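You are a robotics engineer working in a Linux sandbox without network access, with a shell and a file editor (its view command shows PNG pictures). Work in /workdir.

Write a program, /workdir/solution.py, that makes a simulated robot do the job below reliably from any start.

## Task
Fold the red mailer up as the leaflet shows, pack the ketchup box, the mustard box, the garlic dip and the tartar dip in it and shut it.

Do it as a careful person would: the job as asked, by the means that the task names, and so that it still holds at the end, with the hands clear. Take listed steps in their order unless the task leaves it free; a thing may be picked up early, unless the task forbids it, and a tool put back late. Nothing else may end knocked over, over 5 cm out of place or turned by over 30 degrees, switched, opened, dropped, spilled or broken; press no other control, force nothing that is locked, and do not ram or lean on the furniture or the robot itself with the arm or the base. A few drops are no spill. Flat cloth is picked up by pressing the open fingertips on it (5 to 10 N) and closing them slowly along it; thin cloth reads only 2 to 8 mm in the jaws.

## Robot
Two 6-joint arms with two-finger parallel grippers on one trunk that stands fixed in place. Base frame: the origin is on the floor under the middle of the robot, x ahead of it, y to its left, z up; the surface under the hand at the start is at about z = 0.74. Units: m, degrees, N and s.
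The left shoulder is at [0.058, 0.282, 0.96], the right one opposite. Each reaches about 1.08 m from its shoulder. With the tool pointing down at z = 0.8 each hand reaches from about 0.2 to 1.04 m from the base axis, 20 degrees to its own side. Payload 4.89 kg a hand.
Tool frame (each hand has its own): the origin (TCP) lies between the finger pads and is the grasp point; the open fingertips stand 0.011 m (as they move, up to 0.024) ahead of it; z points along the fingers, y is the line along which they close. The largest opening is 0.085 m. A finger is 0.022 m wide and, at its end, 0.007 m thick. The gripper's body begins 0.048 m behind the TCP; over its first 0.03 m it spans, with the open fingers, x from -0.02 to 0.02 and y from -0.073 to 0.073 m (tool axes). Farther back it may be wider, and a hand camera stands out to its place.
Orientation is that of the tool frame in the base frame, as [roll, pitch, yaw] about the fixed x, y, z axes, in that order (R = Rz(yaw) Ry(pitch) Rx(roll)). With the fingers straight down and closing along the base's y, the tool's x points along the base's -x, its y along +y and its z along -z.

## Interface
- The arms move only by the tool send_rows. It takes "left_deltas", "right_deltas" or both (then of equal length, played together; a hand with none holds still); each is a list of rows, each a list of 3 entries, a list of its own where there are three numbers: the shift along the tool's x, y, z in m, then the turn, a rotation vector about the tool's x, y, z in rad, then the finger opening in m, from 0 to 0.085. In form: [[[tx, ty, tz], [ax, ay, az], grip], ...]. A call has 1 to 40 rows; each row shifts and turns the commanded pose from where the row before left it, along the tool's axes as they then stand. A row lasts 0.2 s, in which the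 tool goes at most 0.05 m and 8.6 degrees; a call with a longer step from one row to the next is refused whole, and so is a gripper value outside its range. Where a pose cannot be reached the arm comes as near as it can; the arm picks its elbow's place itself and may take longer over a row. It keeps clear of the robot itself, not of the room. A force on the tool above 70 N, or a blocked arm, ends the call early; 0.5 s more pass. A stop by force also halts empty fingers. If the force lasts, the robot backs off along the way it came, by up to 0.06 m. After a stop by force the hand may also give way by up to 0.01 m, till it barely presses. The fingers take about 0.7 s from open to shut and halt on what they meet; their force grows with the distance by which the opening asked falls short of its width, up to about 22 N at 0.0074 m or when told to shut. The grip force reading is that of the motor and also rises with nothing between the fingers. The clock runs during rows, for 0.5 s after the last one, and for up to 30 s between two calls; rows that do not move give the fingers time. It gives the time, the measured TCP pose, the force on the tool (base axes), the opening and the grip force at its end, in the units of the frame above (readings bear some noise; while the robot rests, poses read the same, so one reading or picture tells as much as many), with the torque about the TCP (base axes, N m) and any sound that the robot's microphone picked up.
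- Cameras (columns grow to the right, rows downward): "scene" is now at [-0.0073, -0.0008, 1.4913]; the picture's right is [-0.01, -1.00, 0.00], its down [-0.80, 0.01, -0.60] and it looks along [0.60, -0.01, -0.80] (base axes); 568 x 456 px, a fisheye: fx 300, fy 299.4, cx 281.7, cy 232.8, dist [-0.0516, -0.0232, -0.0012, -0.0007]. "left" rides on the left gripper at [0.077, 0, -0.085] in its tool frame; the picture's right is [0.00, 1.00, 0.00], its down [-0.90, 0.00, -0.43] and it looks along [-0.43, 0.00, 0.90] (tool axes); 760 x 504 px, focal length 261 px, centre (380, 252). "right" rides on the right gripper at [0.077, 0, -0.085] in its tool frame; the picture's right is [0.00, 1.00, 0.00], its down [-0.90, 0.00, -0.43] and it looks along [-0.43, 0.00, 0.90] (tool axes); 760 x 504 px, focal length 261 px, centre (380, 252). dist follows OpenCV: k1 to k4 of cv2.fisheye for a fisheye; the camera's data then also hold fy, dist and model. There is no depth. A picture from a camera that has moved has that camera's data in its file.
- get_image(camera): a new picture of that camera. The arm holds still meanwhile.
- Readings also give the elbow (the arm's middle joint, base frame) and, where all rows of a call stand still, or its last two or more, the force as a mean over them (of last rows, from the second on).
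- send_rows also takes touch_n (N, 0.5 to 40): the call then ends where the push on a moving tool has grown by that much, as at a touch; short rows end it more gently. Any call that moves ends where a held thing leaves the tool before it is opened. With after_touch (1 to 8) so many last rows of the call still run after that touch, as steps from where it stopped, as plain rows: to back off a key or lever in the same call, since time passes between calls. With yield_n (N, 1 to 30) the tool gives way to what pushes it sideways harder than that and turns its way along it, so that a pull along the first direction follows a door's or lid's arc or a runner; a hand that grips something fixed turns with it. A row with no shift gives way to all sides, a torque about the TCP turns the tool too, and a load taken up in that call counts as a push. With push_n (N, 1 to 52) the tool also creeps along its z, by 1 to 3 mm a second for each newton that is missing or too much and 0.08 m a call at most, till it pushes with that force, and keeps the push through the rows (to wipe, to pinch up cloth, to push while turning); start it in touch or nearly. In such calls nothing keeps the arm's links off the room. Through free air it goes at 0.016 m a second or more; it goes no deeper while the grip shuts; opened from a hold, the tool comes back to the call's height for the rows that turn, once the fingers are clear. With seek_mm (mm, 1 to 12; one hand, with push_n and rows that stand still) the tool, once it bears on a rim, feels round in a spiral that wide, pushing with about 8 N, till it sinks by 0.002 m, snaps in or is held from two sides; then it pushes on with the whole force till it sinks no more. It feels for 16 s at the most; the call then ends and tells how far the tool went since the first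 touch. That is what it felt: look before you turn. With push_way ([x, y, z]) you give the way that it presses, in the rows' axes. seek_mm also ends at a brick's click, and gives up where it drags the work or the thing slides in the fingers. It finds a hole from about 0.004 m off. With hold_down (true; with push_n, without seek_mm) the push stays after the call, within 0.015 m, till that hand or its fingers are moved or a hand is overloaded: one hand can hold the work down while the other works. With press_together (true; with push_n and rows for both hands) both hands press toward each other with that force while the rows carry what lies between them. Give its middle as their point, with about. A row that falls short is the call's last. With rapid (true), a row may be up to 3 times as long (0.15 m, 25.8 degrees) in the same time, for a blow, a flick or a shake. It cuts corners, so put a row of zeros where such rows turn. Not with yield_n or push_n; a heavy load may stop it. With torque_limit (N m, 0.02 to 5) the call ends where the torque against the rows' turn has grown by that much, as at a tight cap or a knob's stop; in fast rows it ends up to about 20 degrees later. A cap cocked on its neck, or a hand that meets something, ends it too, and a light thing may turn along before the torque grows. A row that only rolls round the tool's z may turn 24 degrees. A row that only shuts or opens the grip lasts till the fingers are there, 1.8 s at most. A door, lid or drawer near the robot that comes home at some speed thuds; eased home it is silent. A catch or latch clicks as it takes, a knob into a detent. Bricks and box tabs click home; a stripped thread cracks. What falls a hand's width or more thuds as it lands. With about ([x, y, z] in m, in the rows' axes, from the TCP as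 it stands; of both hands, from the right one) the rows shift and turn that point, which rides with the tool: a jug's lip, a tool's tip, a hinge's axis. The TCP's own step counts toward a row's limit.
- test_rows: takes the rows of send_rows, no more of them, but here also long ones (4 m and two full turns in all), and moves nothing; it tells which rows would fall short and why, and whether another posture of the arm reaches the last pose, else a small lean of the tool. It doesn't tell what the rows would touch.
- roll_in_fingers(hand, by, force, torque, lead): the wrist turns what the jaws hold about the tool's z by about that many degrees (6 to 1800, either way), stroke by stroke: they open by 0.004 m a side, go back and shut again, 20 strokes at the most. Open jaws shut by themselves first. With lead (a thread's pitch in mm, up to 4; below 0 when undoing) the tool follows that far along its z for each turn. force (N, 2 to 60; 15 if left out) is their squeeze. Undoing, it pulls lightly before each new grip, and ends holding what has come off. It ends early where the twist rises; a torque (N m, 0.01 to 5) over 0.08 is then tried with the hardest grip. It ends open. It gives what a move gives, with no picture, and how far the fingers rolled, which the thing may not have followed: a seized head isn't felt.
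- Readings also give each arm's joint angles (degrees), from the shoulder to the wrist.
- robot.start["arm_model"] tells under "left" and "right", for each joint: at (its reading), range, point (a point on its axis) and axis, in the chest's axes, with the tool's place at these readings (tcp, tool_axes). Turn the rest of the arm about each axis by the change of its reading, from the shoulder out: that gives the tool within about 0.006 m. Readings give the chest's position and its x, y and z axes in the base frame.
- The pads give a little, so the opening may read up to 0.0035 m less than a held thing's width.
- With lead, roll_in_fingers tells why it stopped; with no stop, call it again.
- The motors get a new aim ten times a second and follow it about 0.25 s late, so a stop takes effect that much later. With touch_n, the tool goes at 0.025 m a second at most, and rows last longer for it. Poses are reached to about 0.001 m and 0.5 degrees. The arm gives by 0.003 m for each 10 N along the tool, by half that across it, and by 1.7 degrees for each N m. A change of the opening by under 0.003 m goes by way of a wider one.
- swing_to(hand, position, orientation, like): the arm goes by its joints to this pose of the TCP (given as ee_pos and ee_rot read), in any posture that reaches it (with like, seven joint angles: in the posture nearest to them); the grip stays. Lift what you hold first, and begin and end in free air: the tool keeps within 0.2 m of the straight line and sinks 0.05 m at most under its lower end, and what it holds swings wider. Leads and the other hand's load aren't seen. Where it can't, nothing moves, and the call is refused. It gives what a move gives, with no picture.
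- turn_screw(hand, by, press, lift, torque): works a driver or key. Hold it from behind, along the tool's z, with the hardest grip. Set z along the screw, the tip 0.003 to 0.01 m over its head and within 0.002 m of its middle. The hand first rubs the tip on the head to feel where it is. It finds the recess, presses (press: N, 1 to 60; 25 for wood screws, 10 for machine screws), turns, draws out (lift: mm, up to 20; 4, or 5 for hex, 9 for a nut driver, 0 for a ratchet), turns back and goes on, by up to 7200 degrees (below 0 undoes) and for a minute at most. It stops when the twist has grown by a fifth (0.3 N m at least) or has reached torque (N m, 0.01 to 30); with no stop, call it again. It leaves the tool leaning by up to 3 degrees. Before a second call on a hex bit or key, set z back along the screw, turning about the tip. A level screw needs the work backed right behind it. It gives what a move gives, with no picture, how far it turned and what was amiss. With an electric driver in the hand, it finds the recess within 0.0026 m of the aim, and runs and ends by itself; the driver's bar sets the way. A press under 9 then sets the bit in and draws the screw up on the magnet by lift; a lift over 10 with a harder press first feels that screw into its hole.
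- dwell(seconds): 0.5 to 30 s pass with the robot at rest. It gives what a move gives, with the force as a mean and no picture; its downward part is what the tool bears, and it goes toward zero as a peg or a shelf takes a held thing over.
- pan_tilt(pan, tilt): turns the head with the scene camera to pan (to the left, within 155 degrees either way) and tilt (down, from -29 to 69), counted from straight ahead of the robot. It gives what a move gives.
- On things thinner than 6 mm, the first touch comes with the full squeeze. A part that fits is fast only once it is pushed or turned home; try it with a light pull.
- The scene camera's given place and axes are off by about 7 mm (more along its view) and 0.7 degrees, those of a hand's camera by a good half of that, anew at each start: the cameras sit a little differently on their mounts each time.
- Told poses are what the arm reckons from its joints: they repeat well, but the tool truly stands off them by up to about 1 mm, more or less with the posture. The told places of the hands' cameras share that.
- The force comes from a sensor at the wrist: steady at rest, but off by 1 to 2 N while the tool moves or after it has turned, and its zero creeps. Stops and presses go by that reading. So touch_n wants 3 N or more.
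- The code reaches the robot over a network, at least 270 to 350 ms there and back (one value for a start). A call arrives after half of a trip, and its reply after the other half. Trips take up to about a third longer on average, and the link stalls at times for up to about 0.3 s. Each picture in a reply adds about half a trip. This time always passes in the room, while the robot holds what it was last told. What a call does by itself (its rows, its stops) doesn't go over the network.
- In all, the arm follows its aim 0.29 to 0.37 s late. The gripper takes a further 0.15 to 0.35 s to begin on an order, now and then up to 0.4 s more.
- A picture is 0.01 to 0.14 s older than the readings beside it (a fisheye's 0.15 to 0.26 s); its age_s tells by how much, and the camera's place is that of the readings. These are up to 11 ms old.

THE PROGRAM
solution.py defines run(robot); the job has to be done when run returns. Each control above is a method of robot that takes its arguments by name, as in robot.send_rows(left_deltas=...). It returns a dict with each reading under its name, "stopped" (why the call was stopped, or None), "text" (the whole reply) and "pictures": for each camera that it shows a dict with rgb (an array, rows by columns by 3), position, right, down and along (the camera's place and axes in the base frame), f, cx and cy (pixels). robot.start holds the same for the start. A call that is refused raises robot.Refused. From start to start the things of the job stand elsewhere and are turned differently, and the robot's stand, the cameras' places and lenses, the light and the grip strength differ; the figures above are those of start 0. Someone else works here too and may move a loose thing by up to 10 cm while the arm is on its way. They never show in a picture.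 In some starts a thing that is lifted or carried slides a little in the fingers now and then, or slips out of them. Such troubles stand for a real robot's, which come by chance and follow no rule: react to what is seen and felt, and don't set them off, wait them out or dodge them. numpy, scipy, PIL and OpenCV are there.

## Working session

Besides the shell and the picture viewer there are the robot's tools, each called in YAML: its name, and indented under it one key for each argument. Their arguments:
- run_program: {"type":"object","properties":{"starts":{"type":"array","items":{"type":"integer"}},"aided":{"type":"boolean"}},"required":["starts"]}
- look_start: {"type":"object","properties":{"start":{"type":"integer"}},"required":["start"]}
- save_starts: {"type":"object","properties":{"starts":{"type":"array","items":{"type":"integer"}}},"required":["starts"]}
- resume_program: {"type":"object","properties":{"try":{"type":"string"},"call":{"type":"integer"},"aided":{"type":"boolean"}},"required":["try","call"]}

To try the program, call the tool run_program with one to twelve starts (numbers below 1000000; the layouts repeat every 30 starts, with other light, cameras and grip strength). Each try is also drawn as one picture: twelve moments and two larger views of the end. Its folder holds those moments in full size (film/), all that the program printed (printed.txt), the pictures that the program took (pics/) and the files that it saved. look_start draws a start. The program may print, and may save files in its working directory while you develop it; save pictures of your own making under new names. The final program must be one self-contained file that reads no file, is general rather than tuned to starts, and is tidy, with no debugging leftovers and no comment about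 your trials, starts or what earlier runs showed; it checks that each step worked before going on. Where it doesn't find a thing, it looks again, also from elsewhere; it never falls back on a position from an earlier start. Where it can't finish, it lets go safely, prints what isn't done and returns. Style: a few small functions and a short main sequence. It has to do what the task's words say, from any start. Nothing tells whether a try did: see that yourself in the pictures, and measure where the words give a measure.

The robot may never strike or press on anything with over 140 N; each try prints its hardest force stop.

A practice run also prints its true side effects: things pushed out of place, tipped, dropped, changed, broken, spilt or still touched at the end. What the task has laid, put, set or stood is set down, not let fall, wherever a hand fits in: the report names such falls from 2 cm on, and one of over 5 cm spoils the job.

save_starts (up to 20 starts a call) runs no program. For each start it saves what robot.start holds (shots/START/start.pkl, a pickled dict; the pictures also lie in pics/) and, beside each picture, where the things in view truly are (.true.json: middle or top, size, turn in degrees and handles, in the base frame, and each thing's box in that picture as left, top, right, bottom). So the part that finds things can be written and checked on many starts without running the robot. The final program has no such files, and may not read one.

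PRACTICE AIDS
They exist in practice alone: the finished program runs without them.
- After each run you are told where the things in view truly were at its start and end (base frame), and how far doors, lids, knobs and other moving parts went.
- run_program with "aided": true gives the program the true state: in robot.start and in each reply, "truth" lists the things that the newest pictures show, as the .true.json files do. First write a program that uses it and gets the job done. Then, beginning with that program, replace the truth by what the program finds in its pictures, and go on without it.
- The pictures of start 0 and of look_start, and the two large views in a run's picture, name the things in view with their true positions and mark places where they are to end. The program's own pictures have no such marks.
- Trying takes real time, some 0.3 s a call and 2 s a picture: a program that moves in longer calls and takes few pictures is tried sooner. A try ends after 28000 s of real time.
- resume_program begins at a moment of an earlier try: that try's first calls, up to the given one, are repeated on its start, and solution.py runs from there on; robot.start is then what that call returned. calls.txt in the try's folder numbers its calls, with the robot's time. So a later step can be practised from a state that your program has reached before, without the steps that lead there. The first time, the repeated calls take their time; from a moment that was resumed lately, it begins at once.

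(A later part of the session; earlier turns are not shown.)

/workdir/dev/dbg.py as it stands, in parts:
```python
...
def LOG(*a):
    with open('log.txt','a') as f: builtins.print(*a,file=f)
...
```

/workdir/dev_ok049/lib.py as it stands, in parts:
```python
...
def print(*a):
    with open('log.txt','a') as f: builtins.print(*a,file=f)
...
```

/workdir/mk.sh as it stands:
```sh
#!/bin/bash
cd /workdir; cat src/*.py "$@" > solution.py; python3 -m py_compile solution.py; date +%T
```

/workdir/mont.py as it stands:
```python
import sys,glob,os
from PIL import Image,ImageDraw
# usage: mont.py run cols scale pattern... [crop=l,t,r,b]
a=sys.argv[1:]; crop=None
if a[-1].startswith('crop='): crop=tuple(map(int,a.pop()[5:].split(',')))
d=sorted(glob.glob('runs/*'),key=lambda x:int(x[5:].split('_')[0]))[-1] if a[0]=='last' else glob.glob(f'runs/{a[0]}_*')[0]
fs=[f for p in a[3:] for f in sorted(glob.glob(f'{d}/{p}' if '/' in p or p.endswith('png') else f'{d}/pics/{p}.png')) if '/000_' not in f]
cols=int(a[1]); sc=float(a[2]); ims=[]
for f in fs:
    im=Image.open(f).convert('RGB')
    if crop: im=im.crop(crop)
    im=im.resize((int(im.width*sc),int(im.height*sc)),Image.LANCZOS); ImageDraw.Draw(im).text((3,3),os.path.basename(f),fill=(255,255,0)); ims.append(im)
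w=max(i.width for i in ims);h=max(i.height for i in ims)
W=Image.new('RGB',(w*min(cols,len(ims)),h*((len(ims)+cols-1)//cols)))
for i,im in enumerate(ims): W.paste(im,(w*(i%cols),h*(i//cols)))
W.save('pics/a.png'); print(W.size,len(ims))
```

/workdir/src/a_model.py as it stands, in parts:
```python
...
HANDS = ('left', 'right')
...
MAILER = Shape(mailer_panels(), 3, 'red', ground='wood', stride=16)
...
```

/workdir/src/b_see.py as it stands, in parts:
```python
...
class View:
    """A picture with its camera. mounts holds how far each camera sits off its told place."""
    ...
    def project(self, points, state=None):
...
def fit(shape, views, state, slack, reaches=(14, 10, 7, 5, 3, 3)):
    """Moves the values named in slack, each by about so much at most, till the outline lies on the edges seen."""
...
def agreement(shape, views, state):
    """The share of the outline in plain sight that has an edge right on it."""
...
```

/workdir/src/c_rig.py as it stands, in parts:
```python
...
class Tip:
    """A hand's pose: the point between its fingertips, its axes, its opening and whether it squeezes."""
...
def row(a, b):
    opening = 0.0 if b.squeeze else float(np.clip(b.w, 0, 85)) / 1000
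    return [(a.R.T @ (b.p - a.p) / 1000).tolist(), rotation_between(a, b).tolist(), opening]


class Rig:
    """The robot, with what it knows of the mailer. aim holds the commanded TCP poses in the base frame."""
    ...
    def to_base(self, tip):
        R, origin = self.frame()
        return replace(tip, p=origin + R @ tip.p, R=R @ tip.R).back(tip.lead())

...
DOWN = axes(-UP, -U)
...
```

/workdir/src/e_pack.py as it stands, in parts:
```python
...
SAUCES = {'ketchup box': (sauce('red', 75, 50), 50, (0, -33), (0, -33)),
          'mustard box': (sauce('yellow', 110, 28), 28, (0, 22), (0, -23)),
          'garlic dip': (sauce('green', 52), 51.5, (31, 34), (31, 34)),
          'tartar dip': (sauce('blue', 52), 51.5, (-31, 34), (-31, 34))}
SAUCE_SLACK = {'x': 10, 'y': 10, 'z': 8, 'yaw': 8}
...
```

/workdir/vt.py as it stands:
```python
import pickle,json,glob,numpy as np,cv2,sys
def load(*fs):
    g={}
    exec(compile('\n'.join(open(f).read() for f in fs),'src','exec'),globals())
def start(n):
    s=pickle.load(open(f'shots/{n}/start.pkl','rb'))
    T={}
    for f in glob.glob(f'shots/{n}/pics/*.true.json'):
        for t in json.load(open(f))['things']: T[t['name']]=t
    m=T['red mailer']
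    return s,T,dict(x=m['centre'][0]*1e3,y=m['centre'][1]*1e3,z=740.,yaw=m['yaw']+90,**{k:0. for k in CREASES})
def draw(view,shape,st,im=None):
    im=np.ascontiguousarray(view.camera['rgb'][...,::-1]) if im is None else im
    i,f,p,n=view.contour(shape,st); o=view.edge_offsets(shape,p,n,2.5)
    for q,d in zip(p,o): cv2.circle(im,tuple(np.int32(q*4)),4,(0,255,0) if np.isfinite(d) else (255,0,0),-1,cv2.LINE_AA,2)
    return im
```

```bash
cd /workdir && grep -v '^#' runs/053_start9/log.txt | cut -c1-250; tail -42 runs/053_start9/log.txt | cut -c1-200
```

```text
@@ #2 real15 [482.7,185.6,4.8]  ag0.96 err[-0.3,1.6,-0.2] 
   confirm ag0.96 [0.3,0.1,0.1]
@@ cal err[0.9,1.3,-0.2]  [-7.3,4.2,-4.2,-0.3,0.2,0.1,3.0,1.6,1.6,-0.3,-0.3,-0.2,-5.3,0.7,2.2,0.3,0.8,-0.0]
   confirm ag0.93 [-0.2,0.1,-0.0]
@@ #22 real125 [499.3,239.4,-0.1] TF53 ag0.94 err[1.3,1.4,-0.1] TF+6
   confirm ag0.94 [-0.3,0.0,-0.1]
@@ #33 real205 [499.4,239.5,0.0] BW77 L-12 TF38 LBE-22 RBE-23 ag0.91 err[1.4,0.5,0.0] L+4
   confirm ag0.90 [-0.1,0.1,-0.0]
@@ #43 real249 [500.8,240.1,0.5] FW44 BW76 L-13 TF38 LBE-22 RBE-22 ag0.93 err[0.8,1.1,0.5] L+4
   confirm ag0.89 [0.1,-0.1,0.0]
@@ #51 real294 [503.2,239.8,1.3] FW87 BW75 L-13 TF38 LFE-37 LBE-21 RFE-38 RBE-21 ag0.85 err[0.2,0.8,0.3] FW+4 L+4
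   confirm ag0.78 [0.1,0.2,-0.0]
@@ #61 real364 [504.7,240.0,1.4] FW86 BW74 L-14 TF38 LFE84 LBE86 RFE-39 RBE-20 ag0.78 err[1.7,1.0,0.4] FW+4 L+3 LBE+3
   confirm ag0.78 [1.3,0.1,-0.3]
@@ #71 real436 [505.3,240.6,1.6] FW80 BW60 L-15 TF37 LFE84 LBE86 RFE64 RBE86 ag0.91 err[0.3,0.6,-0.4] FW+3 LBE+3 RFE-19 RBE+3
   confirm ag0.88 [0.0,-0.1,-0.1]
@@ #78 real479 [505.4,240.8,1.6] FW78 BW59 L-14 TF32 LFE85 LBE86 RFE77 RBE87 ag0.89 err[0.4,0.8,-0.4] FW+3 L+3 TF-6 LBE+3 RFE-10 RBE+4
   confirm ag0.85 [-0.0,0.8,0.0]
@@ #89 real533 [506.3,240.5,1.6] FW78 BW59 L-14 TF29 LFE86 LBE86 LIW35 RFE77 RBE87 ag0.88 err[0.3,0.5,0.6] FW+3 L+3 TF-9 LFE+3 LBE+3 RFE-10 RBE+4
   confirm ag0.83 [-0.0,0.8,0.0]
@@ #97 real572 [506.5,240.5,1.6] FW78 BW59 L-14 TF28 LFE87 LBE87 LOW33 LIW45 RFE76 RBE87 ag0.88 err[0.5,0.5,-0.4] FW+3 L+4 TF-10 LFE+4 LBE+4 LOW-3 LIW+8 RFE-10 RBE+4
   confirm ag0.87 [0.1,0.6,-0.0]
@@ #116 real650 [507.6,242.1,1.6] FW94 BW83 L-14 TF27 LFE86 LBE87 LOW89 LWT91 LIW96 RFE76 RBE88 ag0.93 err[0.6,1.1,0.6] FW+9 L+3 TF-11 LFE-4 LWT+7 RFE-10 RBE+5
   confirm ag0.84 [-0.1,-0.5,0.1]
@@ #127 real701 [508.5,242.8,1.3] FW95 BW84 L-14 TF26 LFE86 LBE88 LOW89 LWT91 LIW95 RFE76 RBE89 RIW34 ag0.87 err[1.5,0.8,0.3] FW+9 L+3 TF-12 LFE-3 LWT+8 RFE-10 RBE+6 ROW-5
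   confirm ag0.82 [-0.2,-0.3,0.0]
@@ #135 real745 [508.9,243.0,1.4] FW95 BW84 L-14 TF25 LFE86 LBE88 LOW90 LWT92 LIW94 RFE76 RBE91 ROW34 RIW44 ag0.87 err[0.9,1.0,0.4] FW+9 L+3 TF-13 LFE-3 LWT+8 RFE-11 RBE+8 RIW+7
   confirm ag0.83 [0.1,-0.3,0.1]
@@ #154 real854 [508.0,243.1,2.0] FW89 BW84 L-14 TF24 LFE85 LBE88 LOW89 LWT92 LIW94 RFE85 RBE91 ROW89 RWT88 RIW97 ag0.86 err[1.0,1.1,-0.0] FW+4 L+3 TF-14 LFE-5 LWT+9 RFE-5 RWT+9 RIW-3
   found [514,-283,750,139] ag0.93 err[0.6,0.4,1.9,0.2]
   confirm ag0.79 [-0.3,0.0,-0.0]
   slippage [-0.6,0.0,3.2] -> [-0.6,0.0,3.2]
@@ #167 real907 [508.3,243.3,2.0] FW91 BW84 L-14 TF23 LFE86 LBE88 LOW89 LWT93 LIW93 RFE86 RBE91 ROW89 RWT89 RIW97 ag0.88 err[1.3,1.3,-0.0] FW+6 L+3 TF-15 LFE-4 LWT+10 LIW-3 RFE-4 RWT+10 RIW-3
packed True
   found [578,-225,746,139] ag0.79 err[2.1,0.6,-1.7,-0.5]
   confirm ag0.89 [-0.8,0.2,-0.0]
   slippage [-0.3,-0.0,1.6] -> [-2.2,0.0,2.2]
@@ #180 real960 [508.6,239.5,2.0] FW91 BW83 L-14 TF24 LFE86 LBE88 LOW89 LWT93 LIW93 RFE86 RBE92 ROW89 RWT89 RIW96 ag0.90 err[1.6,1.5,-0.0] FW+6 L+4 TF-14 LFE-4 LWT+10 LIW-3 RFE-4 RWT+10 RIW-4
packed True
   found [616,-374,747,91] ag0.92 err[2.7,-1.3,-0.7,41.6]
   found [616,-374,748,90] ag0.92 err[2.6,-1.1,-0.3,41.2]
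   confirm ag0.85 [-0.5,0.1,-0.0]
   slippage [-0.6,0.0,3.4] -> [3.0,0.0,-0.4]
@@ #199 real1034 [508.5,239.7,2.1] FW90 BW84 L-14 TF24 LFE85 LBE89 LOW89 LWT94 LIW92 RFE86 RBE92 ROW89 RWT90 RIW96 ag0.91 err[1.5,1.7,0.1] FW+5 L+3 TF-14 LFE-4 LWT+10 LIW-4 RFE-4 RWT+10 RIW-4
packed True
   found [670,-309,751,180] ag0.92 err[2.3,0.6,2.9,-49.3]
   confirm ag0.91 [-0.8,0.1,-0.3]
   slippage [-0.6,0.0,3.4] -> [2.0,0.0,-1.7]
@@ #212 real1090 [508.3,239.5,2.0] FW90 BW83 L-14 TF23 LFE85 LBE89 LOW89 LWT94 LIW92 RFE85 RBE92 ROW89 RWT90 RIW96 ag0.87 err[1.3,1.5,0.0] FW+5 L+3 TF-15 LFE-4 LWT+11 LIW-5 RFE-4 RWT+11 RIW-4
packed True
   confirm ag0.89 [-1.0,-0.3,-0.0]
@@ #227 real1200 [607.6,244.7,1.5] FW72 BW88 L56 TF35 LFE82 LBE89 LLW66 LOW92 LWT94 LIW91 RFE82 RBE92 RLW63 ROW92 RWT90 RIW96 ag0.90 err[2.6,0.7,0.5] FW-14 TF-3 LFE-8 LLW-22 LWT+11 LIW-5 RFE-8 RLW-25 RWT+11 RIW-4
** END out of reach
real 1209.7812371253967
@@ #199 real1034 [508.5,239.7,2.1] FW90 BW84 L-14 TF24 LFE85 LBE89 LOW89 LWT94 LIW92 RFE86 RBE92 ROW89 RWT90 RIW96 ag0.91 err[1.5,1.7,0.1] FW+5 L+3 TF-14 LFE-4 LWT+10 LIW-4 RFE-4 RWT+10 RIW-4
packed True
#200 588s find_sauce |r[-1,-400,281] w85 F[-1,-1,0] 
#201 591s find_sauce |r[-1,-540,281] w85 F[0,0,-1] 
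   found [670,-309,751,180] ag0.92 err[2.3,0.6,2.9,-49.3]
#202 594s pick |r[142,-555,52] w66 F[0,0,1] 
#203 596s pick |r[142,-555,41] w66 F[0,0,0] 
#204 598s lower |r[143,-555,17] w66 F[0,0,-1] 
#205 600s pick |r[144,-555,14] w51 F[1,1,0] 
#206 606s pack |r[-32,34,103] w51 F[0,-1,-1] tar=[471,272,848,49,0]
   confirm ag0.91 [-0.8,0.1,-0.3]
   slippage [-0.6,0.0,3.4] -> [2.0,0.0,-1.7]
#207 610s set_down |r[-33,34,43] w51 F[1,1,-1] tar=[470,272,788,49,0]
#208 612s lower |r[-33,33,9] w51 F[0,-1,0] tar=[470,272,754,49,0]
#209 614s set_down |r[-33,34,9] w51 F[0,-1,-1] 
#210 616s set_down |r[-34,34,11] w59 F[0,-1,0] 
#211 618s set_down |r[-34,33,122] w59 F[0,0,0] 
#212 620s look |l[-29,170,200] w0 F[0,0,1] |r[-30,-171,201] w59 F[0,-1,0] 
@@ #212 real1090 [508.3,239.5,2.0] FW90 BW83 L-14 TF23 LFE85 LBE89 LOW89 LWT94 LIW92 RFE85 RBE92 ROW89 RWT90 RIW96 ag0.87 err[1.3,1.5,0.0] FW+5 L+3 TF-15 LFE-4 LWT+11 LIW-5 RFE-4 RWT+11 RIW-4
packed True
#213 627s fold_wings |l[124,159,204] w60 F[2,0,1] |r[123,-159,205] w60 F[-2,-2,1] 
   confirm ag0.89 [-1.0,-0.3,-0.0]
#214 631s fold_wings |l[105,134,153] w3 F[2,-2,4] |r[104,-133,154] w3 F[-2,-2,0] 
#215 632s fold_wings |l[105,134,153] w3 F[2,-2,4] |r[104,-133,154] w3 F[-2,-2,0] 
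#216 637s fold_wings |l[39,96,161] w3 F[0,-1,0] |r[38,-96,162] w3 F[1,0,0] L=4 LLW=93 M=[509,241,742,1,0] RLW=90 gar=[533,277,754,47,0] ket=[507,167,753,-179,0] mus=[510,217,754,-180,0] tar=[471,276,7
#217 642s fold_wings |l[87,96,117] w3 F[0,-5,0] |r[86,-96,119] w3 F[0,2,3] M=[606,244,742,1,0] gar=[628,279,754,47,0] ket=[602,169,753,-179,0] mus=[606,219,754,-180,0] tar=[565,278,754,48,0]
#218 644s fold_wings |r[-10,-96,118] w14 F[1,0,1] RLW=88
#219 646s fold_wings |r[-55,-96,140] w14 F[1,0,0] L=43
#220 650s fold_wings |r[27,-15,168] w0 F[-1,-1,0] 
#221 652s fold_wings |r[17,-15,161] w0 F[0,-1,-1] 
#222 653s fold_wings |l[-9,97,117] w14 F[0,-3,1] LLW=87
#223 655s fold_wings |l[-55,96,139] w14 F[0,-2,0] 
#224 660s fold_wings |l[-30,231,180] w0 F[3,-1,1] 
#225 663s fold_wings |r[-22,-16,109] w0 F[0,0,2] BW=86 L=74 LLW=89
#226 667s fold_wings |r[20,-16,193] w0 F[-1,-1,-1] L=58
#227 670s look |l[-40,170,199] w0 F[0,0,0] |r[-42,-171,201] w0 F[0,-1,-1] 
@@ #227 real1200 [607.6,244.7,1.5] FW72 BW88 L56 TF35 LFE82 LBE89 LLW66 LOW92 LWT94 LIW91 RFE82 RBE92 RLW63 ROW92 RWT90 RIW96 ag0.90 err[2.6,0.7,0.5] FW-14 TF-3 LFE-8 LLW-22 LWT+11 LIW-5 RFE-8 RLW-25 
#228 677s fold_wings |l[-89,162,166] w60 F[3,-2,1] |r[-102,-158,156] w60 F[0,0,2] !!left hand out of reach, approached as far as the arm can: row 21 (row 21: the arm would meet the robot's body; short
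#229 679s recover |l[-92,163,168] w72 F[2,-3,1] 
#230 680s recover |l[-94,165,170] w72 F[2,-2,1] !!left hand out of reach, approached as far as the arm can: row 1 (row 1: the arm would meet the robot's body; short by 0.009 m and 0.0 degrees) 
** END out of reach
real 1209.7812371253967
```

```bash
cd /workdir && ls runs/053_start9/pics | grep png | wc -l; ls runs/053_start9/pics | grep png | tr '\n' ' '; head -30 runs/053_start9/calls.txt | cut -c1-150; cat runs/053_start9/pics/$(ls runs/053_start9/pics | grep json | grep -v true | tail -1)
```

```text
87
000_left.png 000_right.png 000_scene.png 003_scene.png 004_left.png 005_right.png 008_scene.png 016_left.png 017_right.png 020_left.png 021_right.png 023_left.png 025_right.png 026_scene.png 028_left.png 044_left.png 046_right.png 049_left.png 065_left.png 066_right.png 069_right.png 081_left.png 082_right.png 085_right.png 095_left.png 096_right.png 098_left.png 111_left.png 112_right.png 115_right.png 127_left.png 128_right.png 130_right.png 139_left.png 140_right.png 142_left.png 155_left.png 156_right.png 158_left.png 167_left.png 168_right.png 170_left.png 192_left.png 193_right.png 195_right.png 207_left.png 208_right.png 210_right.png 219_left.png 220_right.png 223_right.png 243_left.png 244_right.png 246_right.png 249_right.png 251_right.png 256_left.png 257_right.png 265_left.png 266_right.png 268_right.png 270_right.png 272_right.png 277_left.png 278_right.png 286_left.png 287_right.png 289_right.png 291_right.png 293_right.png 299_right.png 301_right.png 303_right.png 308_left.png 309_right.png 317_left.png 318_right.png 320_right.png 322_right.png 324_right.png 329_left.png 330_right.png 338_left.png 339_right.png 341_scene.png 357_left.png 358_right.png 1 3.3 s send_rows
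2 4.8 s pan_tilt
3 5.1 s get_image
4 5.7 s get_image
5 6.3 s get_image
6 12.4 s send_rows
7 12.7 s get_image
8 14.7 s send_rows
9 17.1 s send_rows
10 21.3 s send_rows
11 23.0 s send_rows
12 27.4 s send_rows
13 27.8 s get_image
14 28.4 s get_image
15 34.5 s send_rows
16 34.8 s get_image
17 35.4 s get_image
18 39.3 s send_rows
19 39.6 s get_image
20 40.3 s get_image
21 41.0 s get_image
22 45.9 s send_rows
23 46.2 s get_image
24 48.5 s send_rows
25 52.2 s send_rows
26 53.6 s send_rows
27 55.0 s send_rows
28 56.7 s send_rows
29 57.9 s send_rows
30 59.0 s send_rows
{"position": [0.4923, 0.0686, 1.0473], "right": [-0.0333, 0.9995, 0.0041], "down": [0.8991, 0.0282, 0.4368], "along": [0.4365, 0.0182, -0.8995], "f": 261.0, "cx": 380.0, "cy": 252.0, "age_s": 0.041}
```

View /workdir/runs/053_start9/film.png

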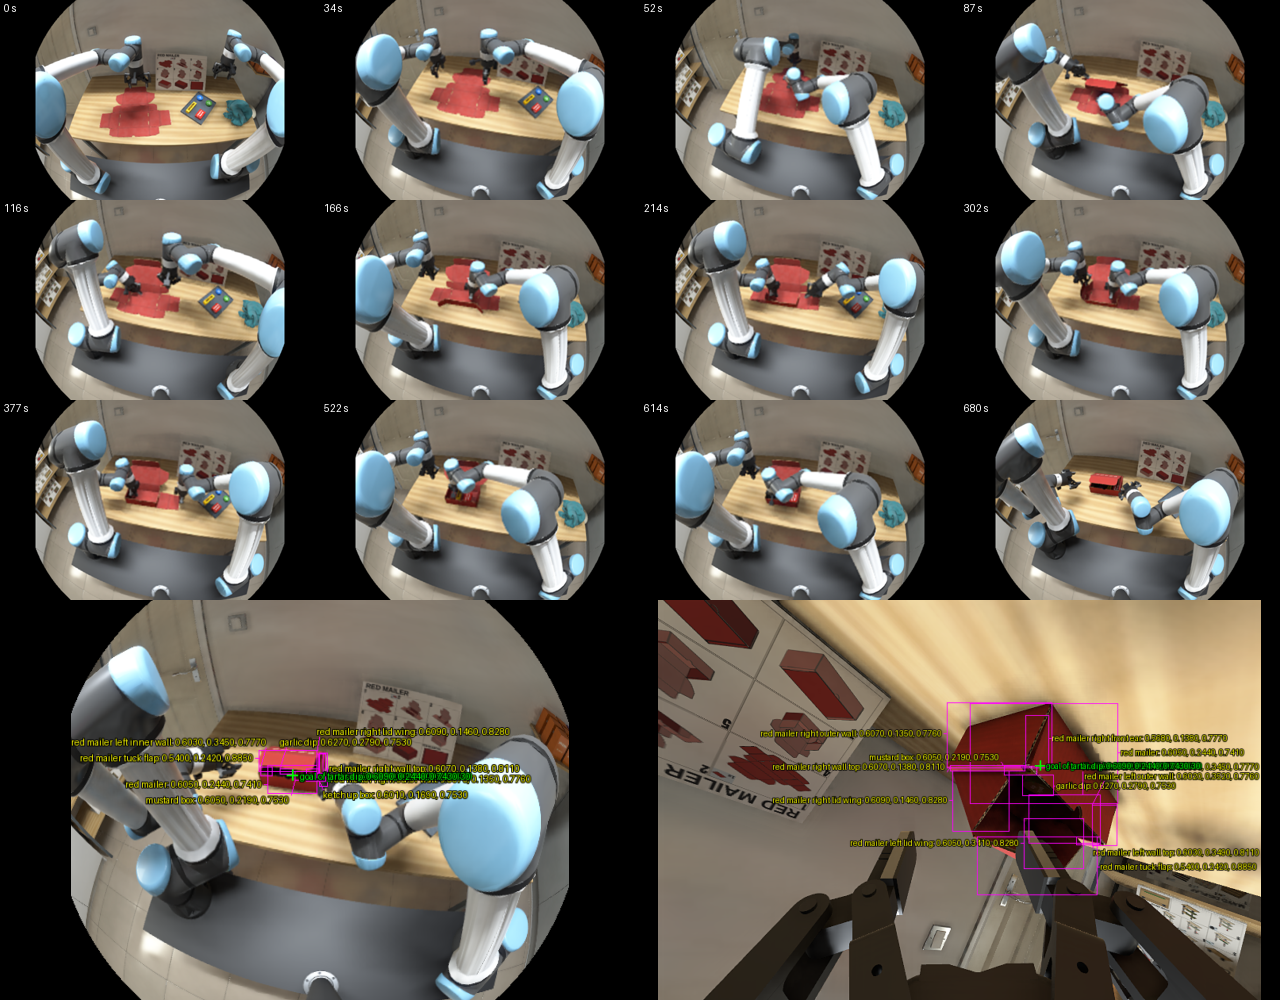

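```bash
cd /workdir && cat >> vt.py <<'E'
def pic(path,mounts):
    c=json.load(open(path+'.json')); c['rgb']=cv2.imread(path+'.png')[...,::-1].copy()
    return View(path.split('_')[-1],c,mounts)
def states(run):
    return [eval(l) for l in open(run+'/states.txt')]
E
cat > /tmp/a.py <<'E'
import sys; sys.path.insert(0,'/workdir')
import vt,glob; vt.load(*sorted(glob.glob('src/*.py'))); from vt import *
run='runs/053_start9'; S=states(run)
print([s[0] for s in S])
ims=[]
for n,a,b in ((71,127,128),(116,192,193),(227,357,358)):
    s=[s for s in S if s[0]==n][0]
    vs=[pic(f'{run}/pics/{a:03d}_left',s[2]),pic(f'{run}/pics/{b:03d}_right',s[2])]
    ims.append(np.hstack([draw(v,MAILER,s[1]) for v in vs]))
cv2.imwrite('pics/a.png',np.vstack(ims))
E
python3 /tmp/a.py
```

```text
[2, 10, 22, 33, 43, 51, 61, 71, 78, 89, 97, 116, 127, 135, 154, 167, 180, 199, 212, 227]
```

View /workdir/pics/a.png

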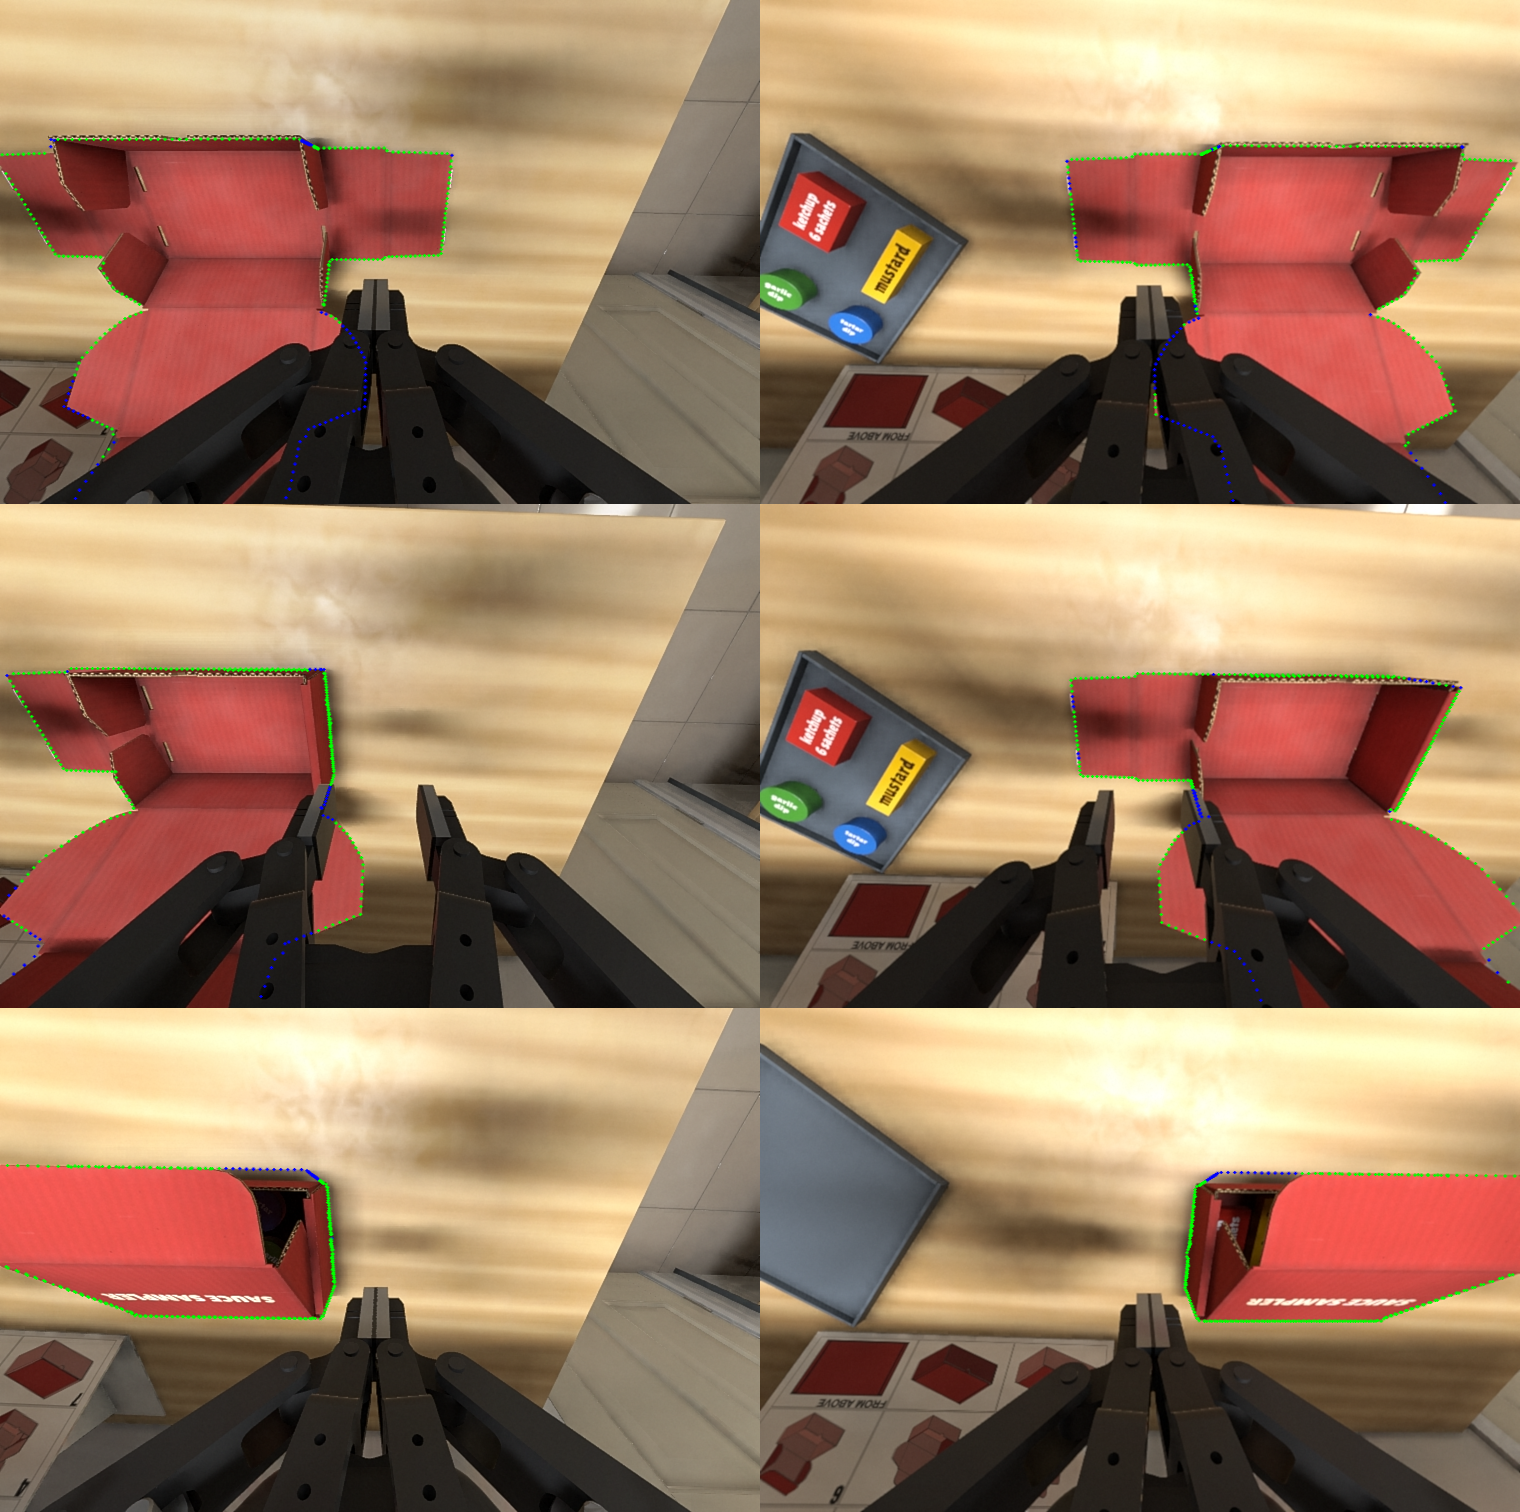

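```bash
cd /workdir && awk '/^#180 /,/^#199 /' runs/053_start9/log.txt | cut -c1-200; awk '/^#3 /,/^#12 /' runs/053_start9/log.txt | cut -c1-200; python3 mont.py 053_start9 3 0.6 '28[9]_right' '29[139]_right' '30[13]_right' 2>&1 | tail -1
```

```text
#180 533s look |l[-29,170,200] w0 F[0,1,0] |r[-30,-170,200] w35 F[0,0,-1] 
@@ #180 real960 [508.6,239.5,2.0] FW91 BW83 L-14 TF24 LFE86 LBE88 LOW89 LWT93 LIW93 RFE86 RBE92 ROW89 RWT89 RIW96 ag0.90 err[1.6,1.5,-0.0] FW+6 L+4 TF-14 LFE-4 LWT+10 LIW-3 RFE-4 RWT+10 RIW-4
packed True
#181 537s find_sauce |r[-1,-400,281] w85 F[0,0,-1] 
#182 540s find_sauce |r[-1,-540,281] w85 F[0,0,-1] 
   found [616,-374,747,91] ag0.92 err[2.7,-1.3,-0.7,41.6]
#183 543s pick |r[85,-618,49] w66 F[0,0,0] 
#184 545s recover |l[-30,174,200] w0 F[0,0,0] 
#185 547s recover |r[85,-618,51] w78 F[0,0,-1] 
#186 549s recover |r[76,-617,131] w78 F[0,0,-1] 
#187 552s find_sauce |r[-1,-400,280] w85 F[-1,0,-1] 
#188 555s find_sauce |r[0,-540,280] w85 F[-1,0,-1] 
   found [616,-374,748,90] ag0.92 err[2.6,-1.1,-0.3,41.2]
#189 558s pick |r[86,-618,49] w66 F[0,0,0] 
#190 560s pick |r[86,-616,39] w66 F[0,0,0] 
#191 562s lower |r[86,-617,15] w66 F[0,0,0] 
#192 564s pick |r[87,-617,12] w51 F[0,1,0] 
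#193 571s pack |r[30,34,104] w51 F[0,0,0] gar=[534,274,850,49,0]
   confirm ag0.85 [-0.5,0.1,-0.0]
   slippage [-0.6,0.0,3.4] -> [3.0,0.0,-0.4]
#194 574s set_down |r[28,34,42] w51 F[0,0,0] gar=[531,275,788,49,0]
#195 577s lower |r[28,34,7] w51 F[0,0,0] gar=[531,274,754,49,0]
#196 578s set_down |r[28,34,9] w51 F[0,0,-1] gar=[531,274,756,49,0]
#197 580s set_down |r[28,34,11] w59 F[0,-1,0] gar=[531,274,753,48,0] mus=[510,215,753,-180,0]
#198 582s set_down |r[26,34,120] w59 F[0,-1,0] 
#199 584s look |l[-30,171,200] w0 F[0,1,1] |r[-30,-170,201] w59 F[0,0,-1] 
#3 12s slide_blank |l[91,184,13] w0 F[-1,0,0] |r[-91,-186,13] w0 F[0,0,0] 
   confirm ag0.96 [0.3,0.1,0.1]
#4 15s slide_blank |l[91,184,0] w0 F[-1,0,1] |r[-91,-186,0] w0 F[0,0,2] 
#5 17s slide_blank |l[79,173,0] w0 F[-1,1,0] |r[-80,-175,0] w0 F[0,-2,3] 
#6 21s slide_blank |l[116,219,0] w0 F[-1,0,0] |r[-73,-115,0] w0 F[-1,-3,4] M=[500,238,742,0,0]
#7 23s slide_blank |l[123,224,119] w0 F[0,0,-1] |r[-79,-120,119] w0 F[0,0,0] 
#8 27s calibrate |l[30,150,200] w85 F[-4,2,-1] |r[30,-150,199] w85 F[-2,-2,2] 
#9 34s calibrate |l[30,150,200] w85 F[3,-1,0] |r[30,-150,199] w85 F[2,1,-1] 
#10 39s calibrate |l[30,150,200] w85 F[-1,1,0] |r[30,-150,200] w85 F[0,0,0] 
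@@ cal err[0.9,1.3,-0.2]  [-7.3,4.2,-4.2,-0.3,0.2,0.1,3.0,1.6,1.6,-0.3,-0.3,-0.2,-5.3,0.7,2.2,0.3,0.8,-0.0]
#11 46s hold |r[160,-1,20] w0 F[-1,-1,2] 
   confirm ag0.93 [-0.2,0.1,-0.0]
#12 48s hold |r[160,-1,6] w0 F[-4,-4,18] 
IndexError: list index out of range
```

```bash
cd /workdir && sed -i "s/glob.glob(f'runs\/{a\[0\]}_\*')\[0\]/(glob.glob(f'runs\/{a[0]}')+glob.glob(f'runs\/{a[0]}_*'))[0]/" mont.py && python3 mont.py 053_start9 3 0.6 '249_right' '251_right' '270_right' '272_right' '293_right' '301_right' '303_right' '322_right' '324_right' 2>&1 | tail -1
```

```text
(1368, 906) 9
```

View /workdir/pics/a.png

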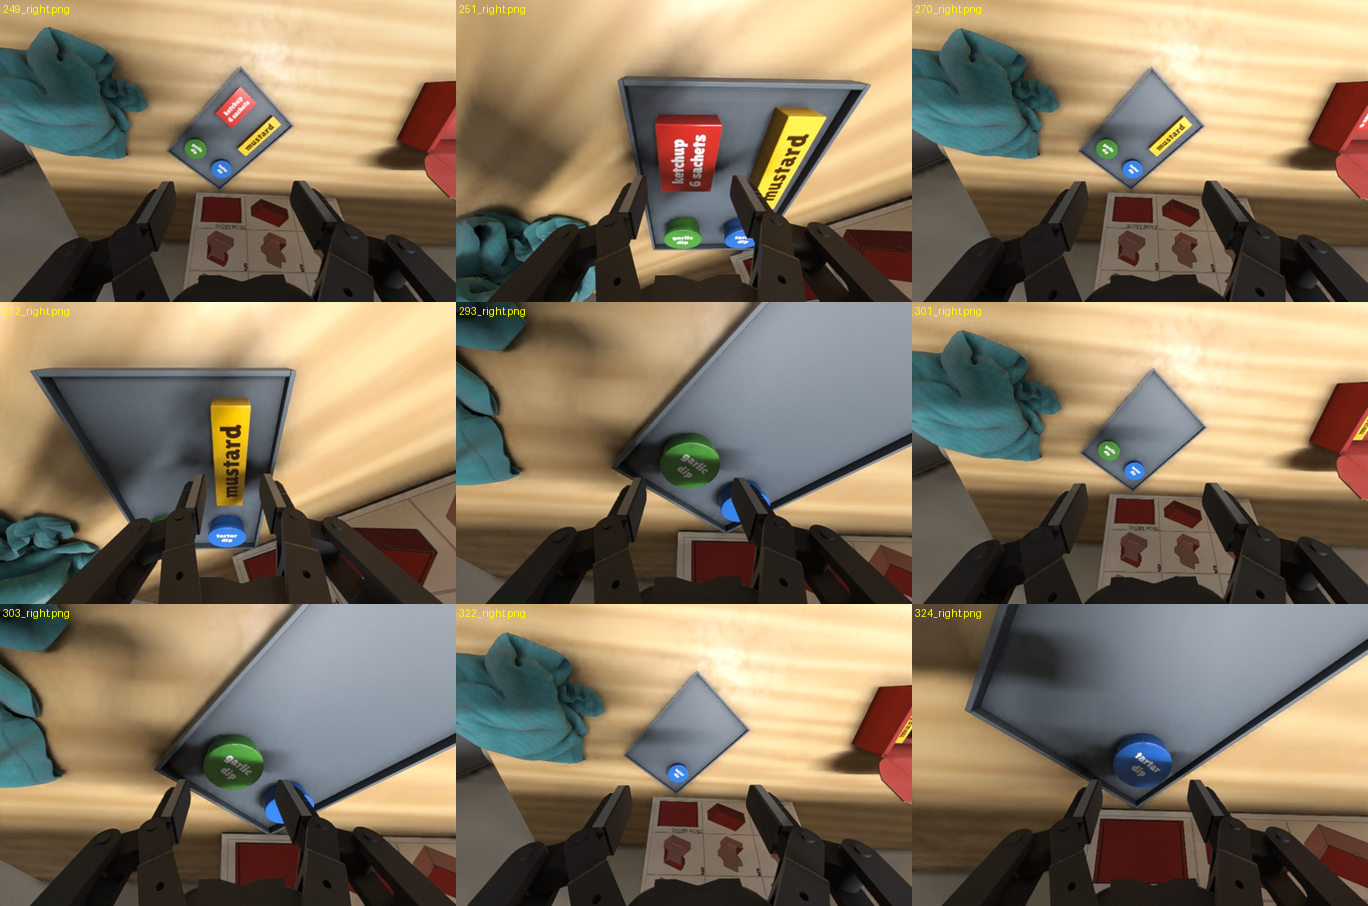

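```bash
cd /workdir && cat > /tmp/a.py <<'E'
import sys; sys.path.insert(0,'/workdir')
import vt,glob; vt.load(*sorted(glob.glob('src/*.py'))); from vt import *
run='runs/053_start9'; S=states(run); s=[s for s in S if s[0]==154][0]
ims=[]
for name,ids in (('ketchup box',(246,249,251)),('mustard box',(268,270,272)),('garlic dip',(289,291,293)),('tartar dip',(320,322,324))):
    vs=[pic(f'{run}/pics/{a:03d}_right',s[2]) for a in ids]; t=s[3][name]; sh=SAUCES[name][0]
    print(t)
    tr=dict(x=t['centre'][0]*1e3,y=t['centre'][1]*1e3,z=748,yaw=t['yaw'])
    a=fit(sh,vs[:2],tr,SAUCE_SLACK,(8,5,3)); b=fit(sh,vs,a,SAUCE_SLACK,(8,5,3))
    for q in (a,b): print(name,[round(q[k]-tr[k],1) for k in tr],[round(agreement(sh,[v],q),2) for v in vs])
    v=vs[2]; c=v.project(np.array([tr['x'],tr['y'],760])).astype(int); im=draw(v,sh,b); m=cv2.cvtColor(np.uint8(np.clip(128+v.colour[sh.colour]*400,0,255)),8)
    cr=lambda i:cv2.resize(i[c[1]-110:c[1]+100,c[0]-85:c[0]+85],None,fx=2,fy=2)
    ims.append(np.vstack([cr(im),cr(m)]))
cv2.imwrite('pics/a.png',np.hstack(ims))
E
python3 /tmp/a.py
```

```text
{'name': 'ketchup box', 'centre': [0.513, -0.283, 0.758], 'size': [0.075, 0.05, 0.02], 'yaw': 139.0, 'tilt': 0, 'foot_top_z': [0.748, 0.768]}
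ketchup box [np.float64(0.6), np.float64(0.4), np.float64(1.9), np.float64(0.2)] [np.float64(0.89), np.float64(0.87), np.float64(0.66)]
ketchup box [np.float64(0.6), np.float64(0.5), np.float64(-0.6), np.float64(-0.1)] [np.float64(0.89), np.float64(0.87), np.float64(0.85)]
{'name': 'mustard box', 'centre': [0.576, -0.226, 0.758], 'size': [0.11, 0.028, 0.021], 'yaw': 139.0, 'tilt': 0, 'foot_top_z': [0.748, 0.769]}
mustard box [np.float64(2.6), np.float64(0.3), np.float64(-2.7), np.float64(-0.4)] [np.float64(0.9), np.float64(0.59), np.float64(0.73)]
mustard box [np.float64(1.3), np.float64(0.7), np.float64(-1.0), np.float64(-0.3)] [np.float64(0.9), np.float64(0.57), np.float64(0.9)]
{'name': 'garlic dip', 'centre': [0.613, -0.373, 0.758], 'size': [0.052, 0.052, 0.021], 'yaw': 49.0, 'tilt': 0, 'foot_top_z': [0.748, 0.769]}
garlic dip [np.float64(2.4), np.float64(-1.3), np.float64(-0.4), np.float64(-3.8)] [np.float64(0.84), np.float64(0.84), np.float64(0.41)]
garlic dip [np.float64(2.9), np.float64(-0.5), np.float64(-1.3), np.float64(-9.4)] [np.float64(0.78), np.float64(0.84), np.float64(0.59)]
{'name': 'tartar dip', 'centre': [0.668, -0.31, 0.758], 'size': [0.052, 0.052, 0.021], 'yaw': 49.0, 'tilt': 0, 'foot_top_z': [0.748, 0.769]}
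tartar dip [np.float64(2.2), np.float64(0.6), np.float64(3.1), np.float64(-1.7)] [np.float64(0.84), np.float64(0.84), np.float64(0.44)]
tartar dip [np.float64(3.6), np.float64(0.6), np.float64(-1.0), np.float64(-2.2)] [np.float64(0.84), np.float64(0.84), np.float64(0.78)]
```

View /workdir/pics/a.png

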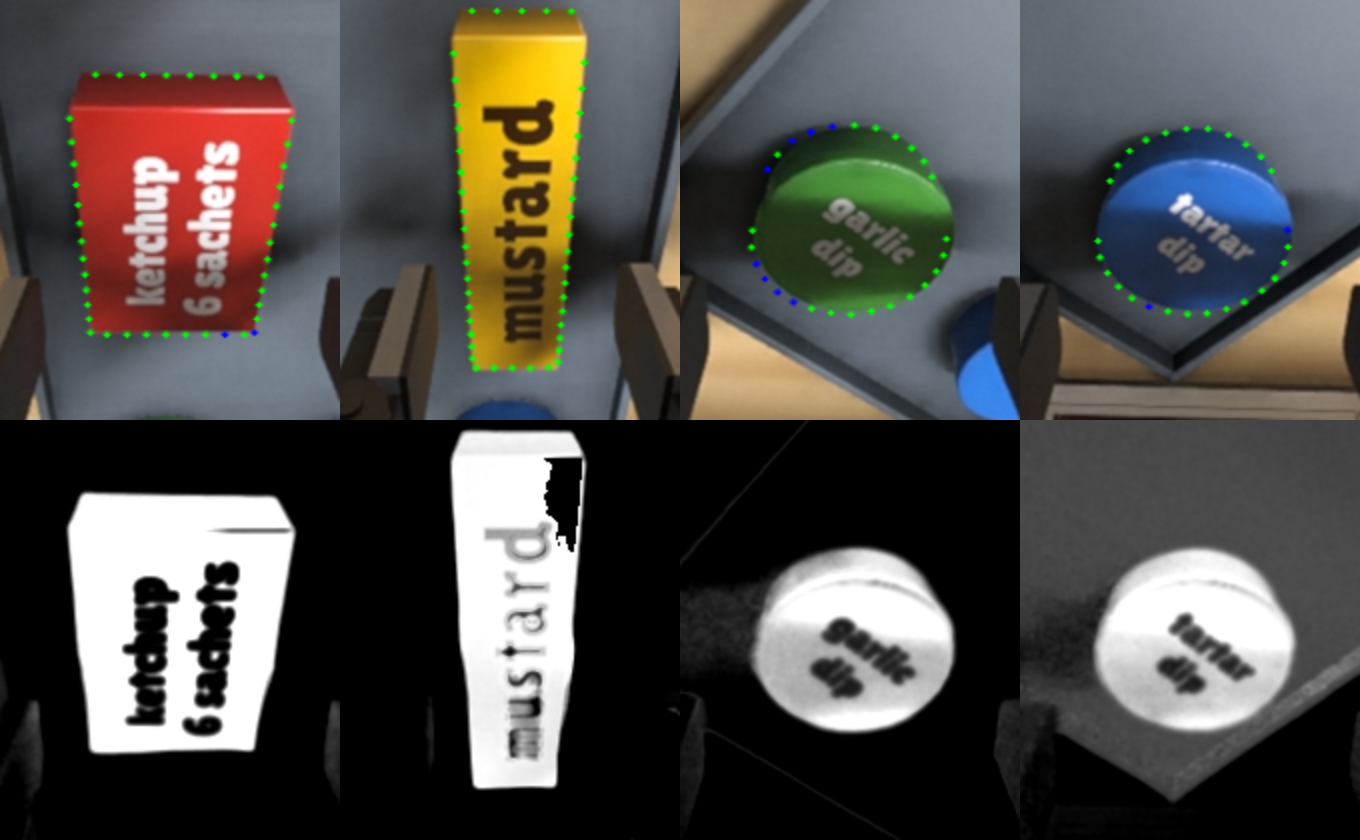

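```bash
cd /workdir && cat > dev/e5.py <<'E'


def run(robot):
    rig=Rig(robot)
    for l,r in (((587,483,120),(278,209,120)),((425,540,120),(437,158,120)),((1425,540,120),(437,158,120))):
        g={'left':rig.to_base(Tip(np.array(l),DOWN)),'right':rig.to_base(Tip(np.array(r),DOWN))}
        o=robot.test_rows(**{f'{h}_deltas':[row(rig.aim[h],g[h])] for h in HANDS})
        LOG({k:v for k,v in o.items() if k not in('pictures','truth')})
E
./mk.sh dev/dbg.py dev/e5.py; cat dry2.py
```

```text
00:52:30
"""dry run of the steps without vision: dry2.py start:x:y ..."""
import sys,os,json,glob,numpy as np,dry
os.makedirs('/tmp/dry',exist_ok=True); os.chdir('/tmp/dry')
WALL={0:932,1:924,2:892,3:976,4:888,5:900,6:964,7:888,8:900,9:1012,10:940,11:1020,12:924,13:880,14:1064,15:1052,16:1052,17:964,18:996,19:952,20:948,21:928,22:928,23:892,24:1020,25:900,26:892,27:932,28:990,29:1044}
for n in sys.argv[1:]:
    G={}; open('log.txt','w'); exec(compile(open('/workdir/solution.py').read(),'solution.py','exec'),G)
    T={t['name']:t for f in glob.glob(f'/workdir/shots/{n}/pics/*.true.json') for t in json.load(open(f))['things']}
    r=dry.Robot(n); r.wall=WALL[int(n)]/1e3; r.leaf=T.get('mailer leaflet'); r.r.pop('truth'); r.start.pop('truth'); r.warn={}
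    G['read_mailer']=lambda v,s,e:{**s,**e}; G['confirm']=lambda *a:None
    sv=G['survey']; V=G['View']; cache={}
    def survey(rig):
        v=sv(rig); G['agreement']=lambda *a:1; G['fit']=lambda sh,v,st,*a:st; G['View']=lambda *a:v[0]; return v
    G['survey']=survey
    if 'DRY' in G: G['DRY'](T,r)
    G['run'](r); L=open('log.txt').read().split('\n')
    print(n,[l.split()[3] for l in L if l.startswith('@@ #')][:2],'calls',r.n,'t',round(r.r['time_s']),[l for l in L if '**' in l][:2])
    for k,v in r.warn.items(): print('    ',k,v)
```

run_program:
  starts: [5]
  aided: true

```text
start 5: the program ran to its end; ended at 1 s after 3 calls; force stops 0; side effects: none; picture: runs/054_start5/film.png
truly, at the start (base frame, m): red mailer middle [0.429, 0.349, 0.741], turned -113.0 degrees; ketchup box middle [0.447, -0.158, 0.758], turned -54.0 degrees; red mailer inside top [0.433, 0.348, 0.743], turned -113.0 degrees; mustard box middle [0.372, -0.2, 0.758], turned -54.0 degrees; garlic dip middle [0.37, -0.048, 0.758], turned -144.0 degrees; tartar dip middle [0.302, -0.096, 0.758], turned -144.0 degrees; mailer leaflet middle [0.68, -0.111, 0.873], turned -95.0 degrees; red mailer left lid wing middle [0.663, 0.383, 0.741], turned to 0.0 degrees (shut 90.0, open 0.0); red mailer left back ear middle [0.574, 0.434, 0.741], turned to 0.0 degrees (shut 90.0, open 0.0); red mailer lid middle [0.614, 0.27, 0.741], turned to 0.0 degrees (shut 90.0, open 0.0); red mailer left outer wall middle [0.485, 0.481, 0.741], turned to 0.0 degrees (shut 90.0, open 0.0); red mailer left wall top middle [0.5, 0.515, 0.741], turned to 0.0 degrees (shut 90.0, open 0.0); red mailer back wall middle [0.522, 0.309, 0.741], turned to -0.0 degrees (shut 90.0,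 open 0.0); red mailer left inner wall middle [0.515, 0.55, 0.741], turned to 0.0 degrees (shut 90.0, open 0.0); red mailer tuck flap middle [0.702, 0.233, 0.741], turned to -0.0 degrees (shut 90.0, open 0.0); sampler tray middle [0.376, -0.129, 0.748], turned -144.0 degrees
truly, at the end (base frame, m): red mailer middle [0.429, 0.349, 0.741], turned -113.0 degrees; ketchup box middle [0.447, -0.158, 0.758], turned -54.0 degrees; red mailer inside top [0.433, 0.348, 0.743], turned -113.0 degrees; mustard box middle [0.372, -0.2, 0.758], turned -54.0 degrees; garlic dip middle [0.37, -0.048, 0.758], turned -144.0 degrees; tartar dip middle [0.302, -0.096, 0.758], turned -144.0 degrees; mailer leaflet middle [0.68, -0.111, 0.873], turned -95.0 degrees; red mailer left lid wing middle [0.663, 0.383, 0.741], turned to 0.0 degrees (shut 90.0, open 0.0); red mailer left back ear middle [0.574, 0.434, 0.741], turned to 0.0 degrees (shut 90.0, open 0.0); red mailer lid middle [0.614, 0.27, 0.741], turned to 0.0 degrees (shut 90.0, open 0.0); red mailer left outer wall middle [0.485, 0.481, 0.741], turned to 0.0 degrees (shut 90.0, open 0.0); red mailer left wall top middle [0.5, 0.515, 0.741], turned to 0.0 degrees (shut 90.0, open 0.0); red mailer back wall middle [0.522, 0.309, 0.741], turned to -0.0 degrees (shut 90.0, open 0.0); red mailer left inner wall middle [0.515, 0.55, 0.741], turned to 0.0 degrees (shut 90.0, open 0.0); red mailer tuck flap middle [0.702, 0.233, 0.741], turned to -0.0 degrees (shut 90.0, open 0.0); sampler tray middle [0.376, -0.129, 0.748], turned -144.0 degrees
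truly, parts that move: red mailer left lid wing turns from 90 (shut) to 0 (open) degrees: 0 at the start, 0 to 0 on the way, 0 at the end; red mailer left back ear turns from 90 (shut) to 0 (open) degrees: 0 at the start, 0 to 0 on the way, 0 at the end; red mailer lid turns from 90 (shut) to 0 (open) degrees: 0 at the start, 0 to 0 on the way, 0 at the end; red mailer left outer wall turns from 90 (shut) to 0 (open) degrees: 0 at the start, 0 to 0 on the way, 0 at the end; red mailer left wall top turns from 90 (shut) to 0 (open) degrees: 0 at the start, 0 to 0 on the way, 0 at the end; red mailer back wall turns from 90 (shut) to 0 (open) degrees: -0 at the start, -0 to -0 on the way, -0 at the end; red mailer left inner wall turns from 90 (shut) to 0 (open) degrees: 0 at the start, 0 to 0 on the way, 0 at the end; red mailer tuck flap turns from 90 (shut) to 0 (open) degrees: -0 at the start, -0 to -0 on the way, -0 at the end
```

```bash
cd /workdir && cat runs/054*/log.txt
```

```text
{'stopped': None, 'text': 'every row is in reach', 'every row is in reach': ''}
{'stopped': None, 'text': 'every row is in reach', 'every row is in reach': ''}
{'stopped': None, 'text': 'left hand would fall short: row 1 (row 1: joint 3 at its end (1 is at the shoulder); short by 0.48 m and 0.0 degrees; no clear posture reaches the last pose from here)', 'left hand would fall short': 'row 1 (row 1: joint 3 at its end (1 is at the shoulder); short by 0.48 m and 0.0 degrees; no clear posture reaches the last pose from here)'}
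```

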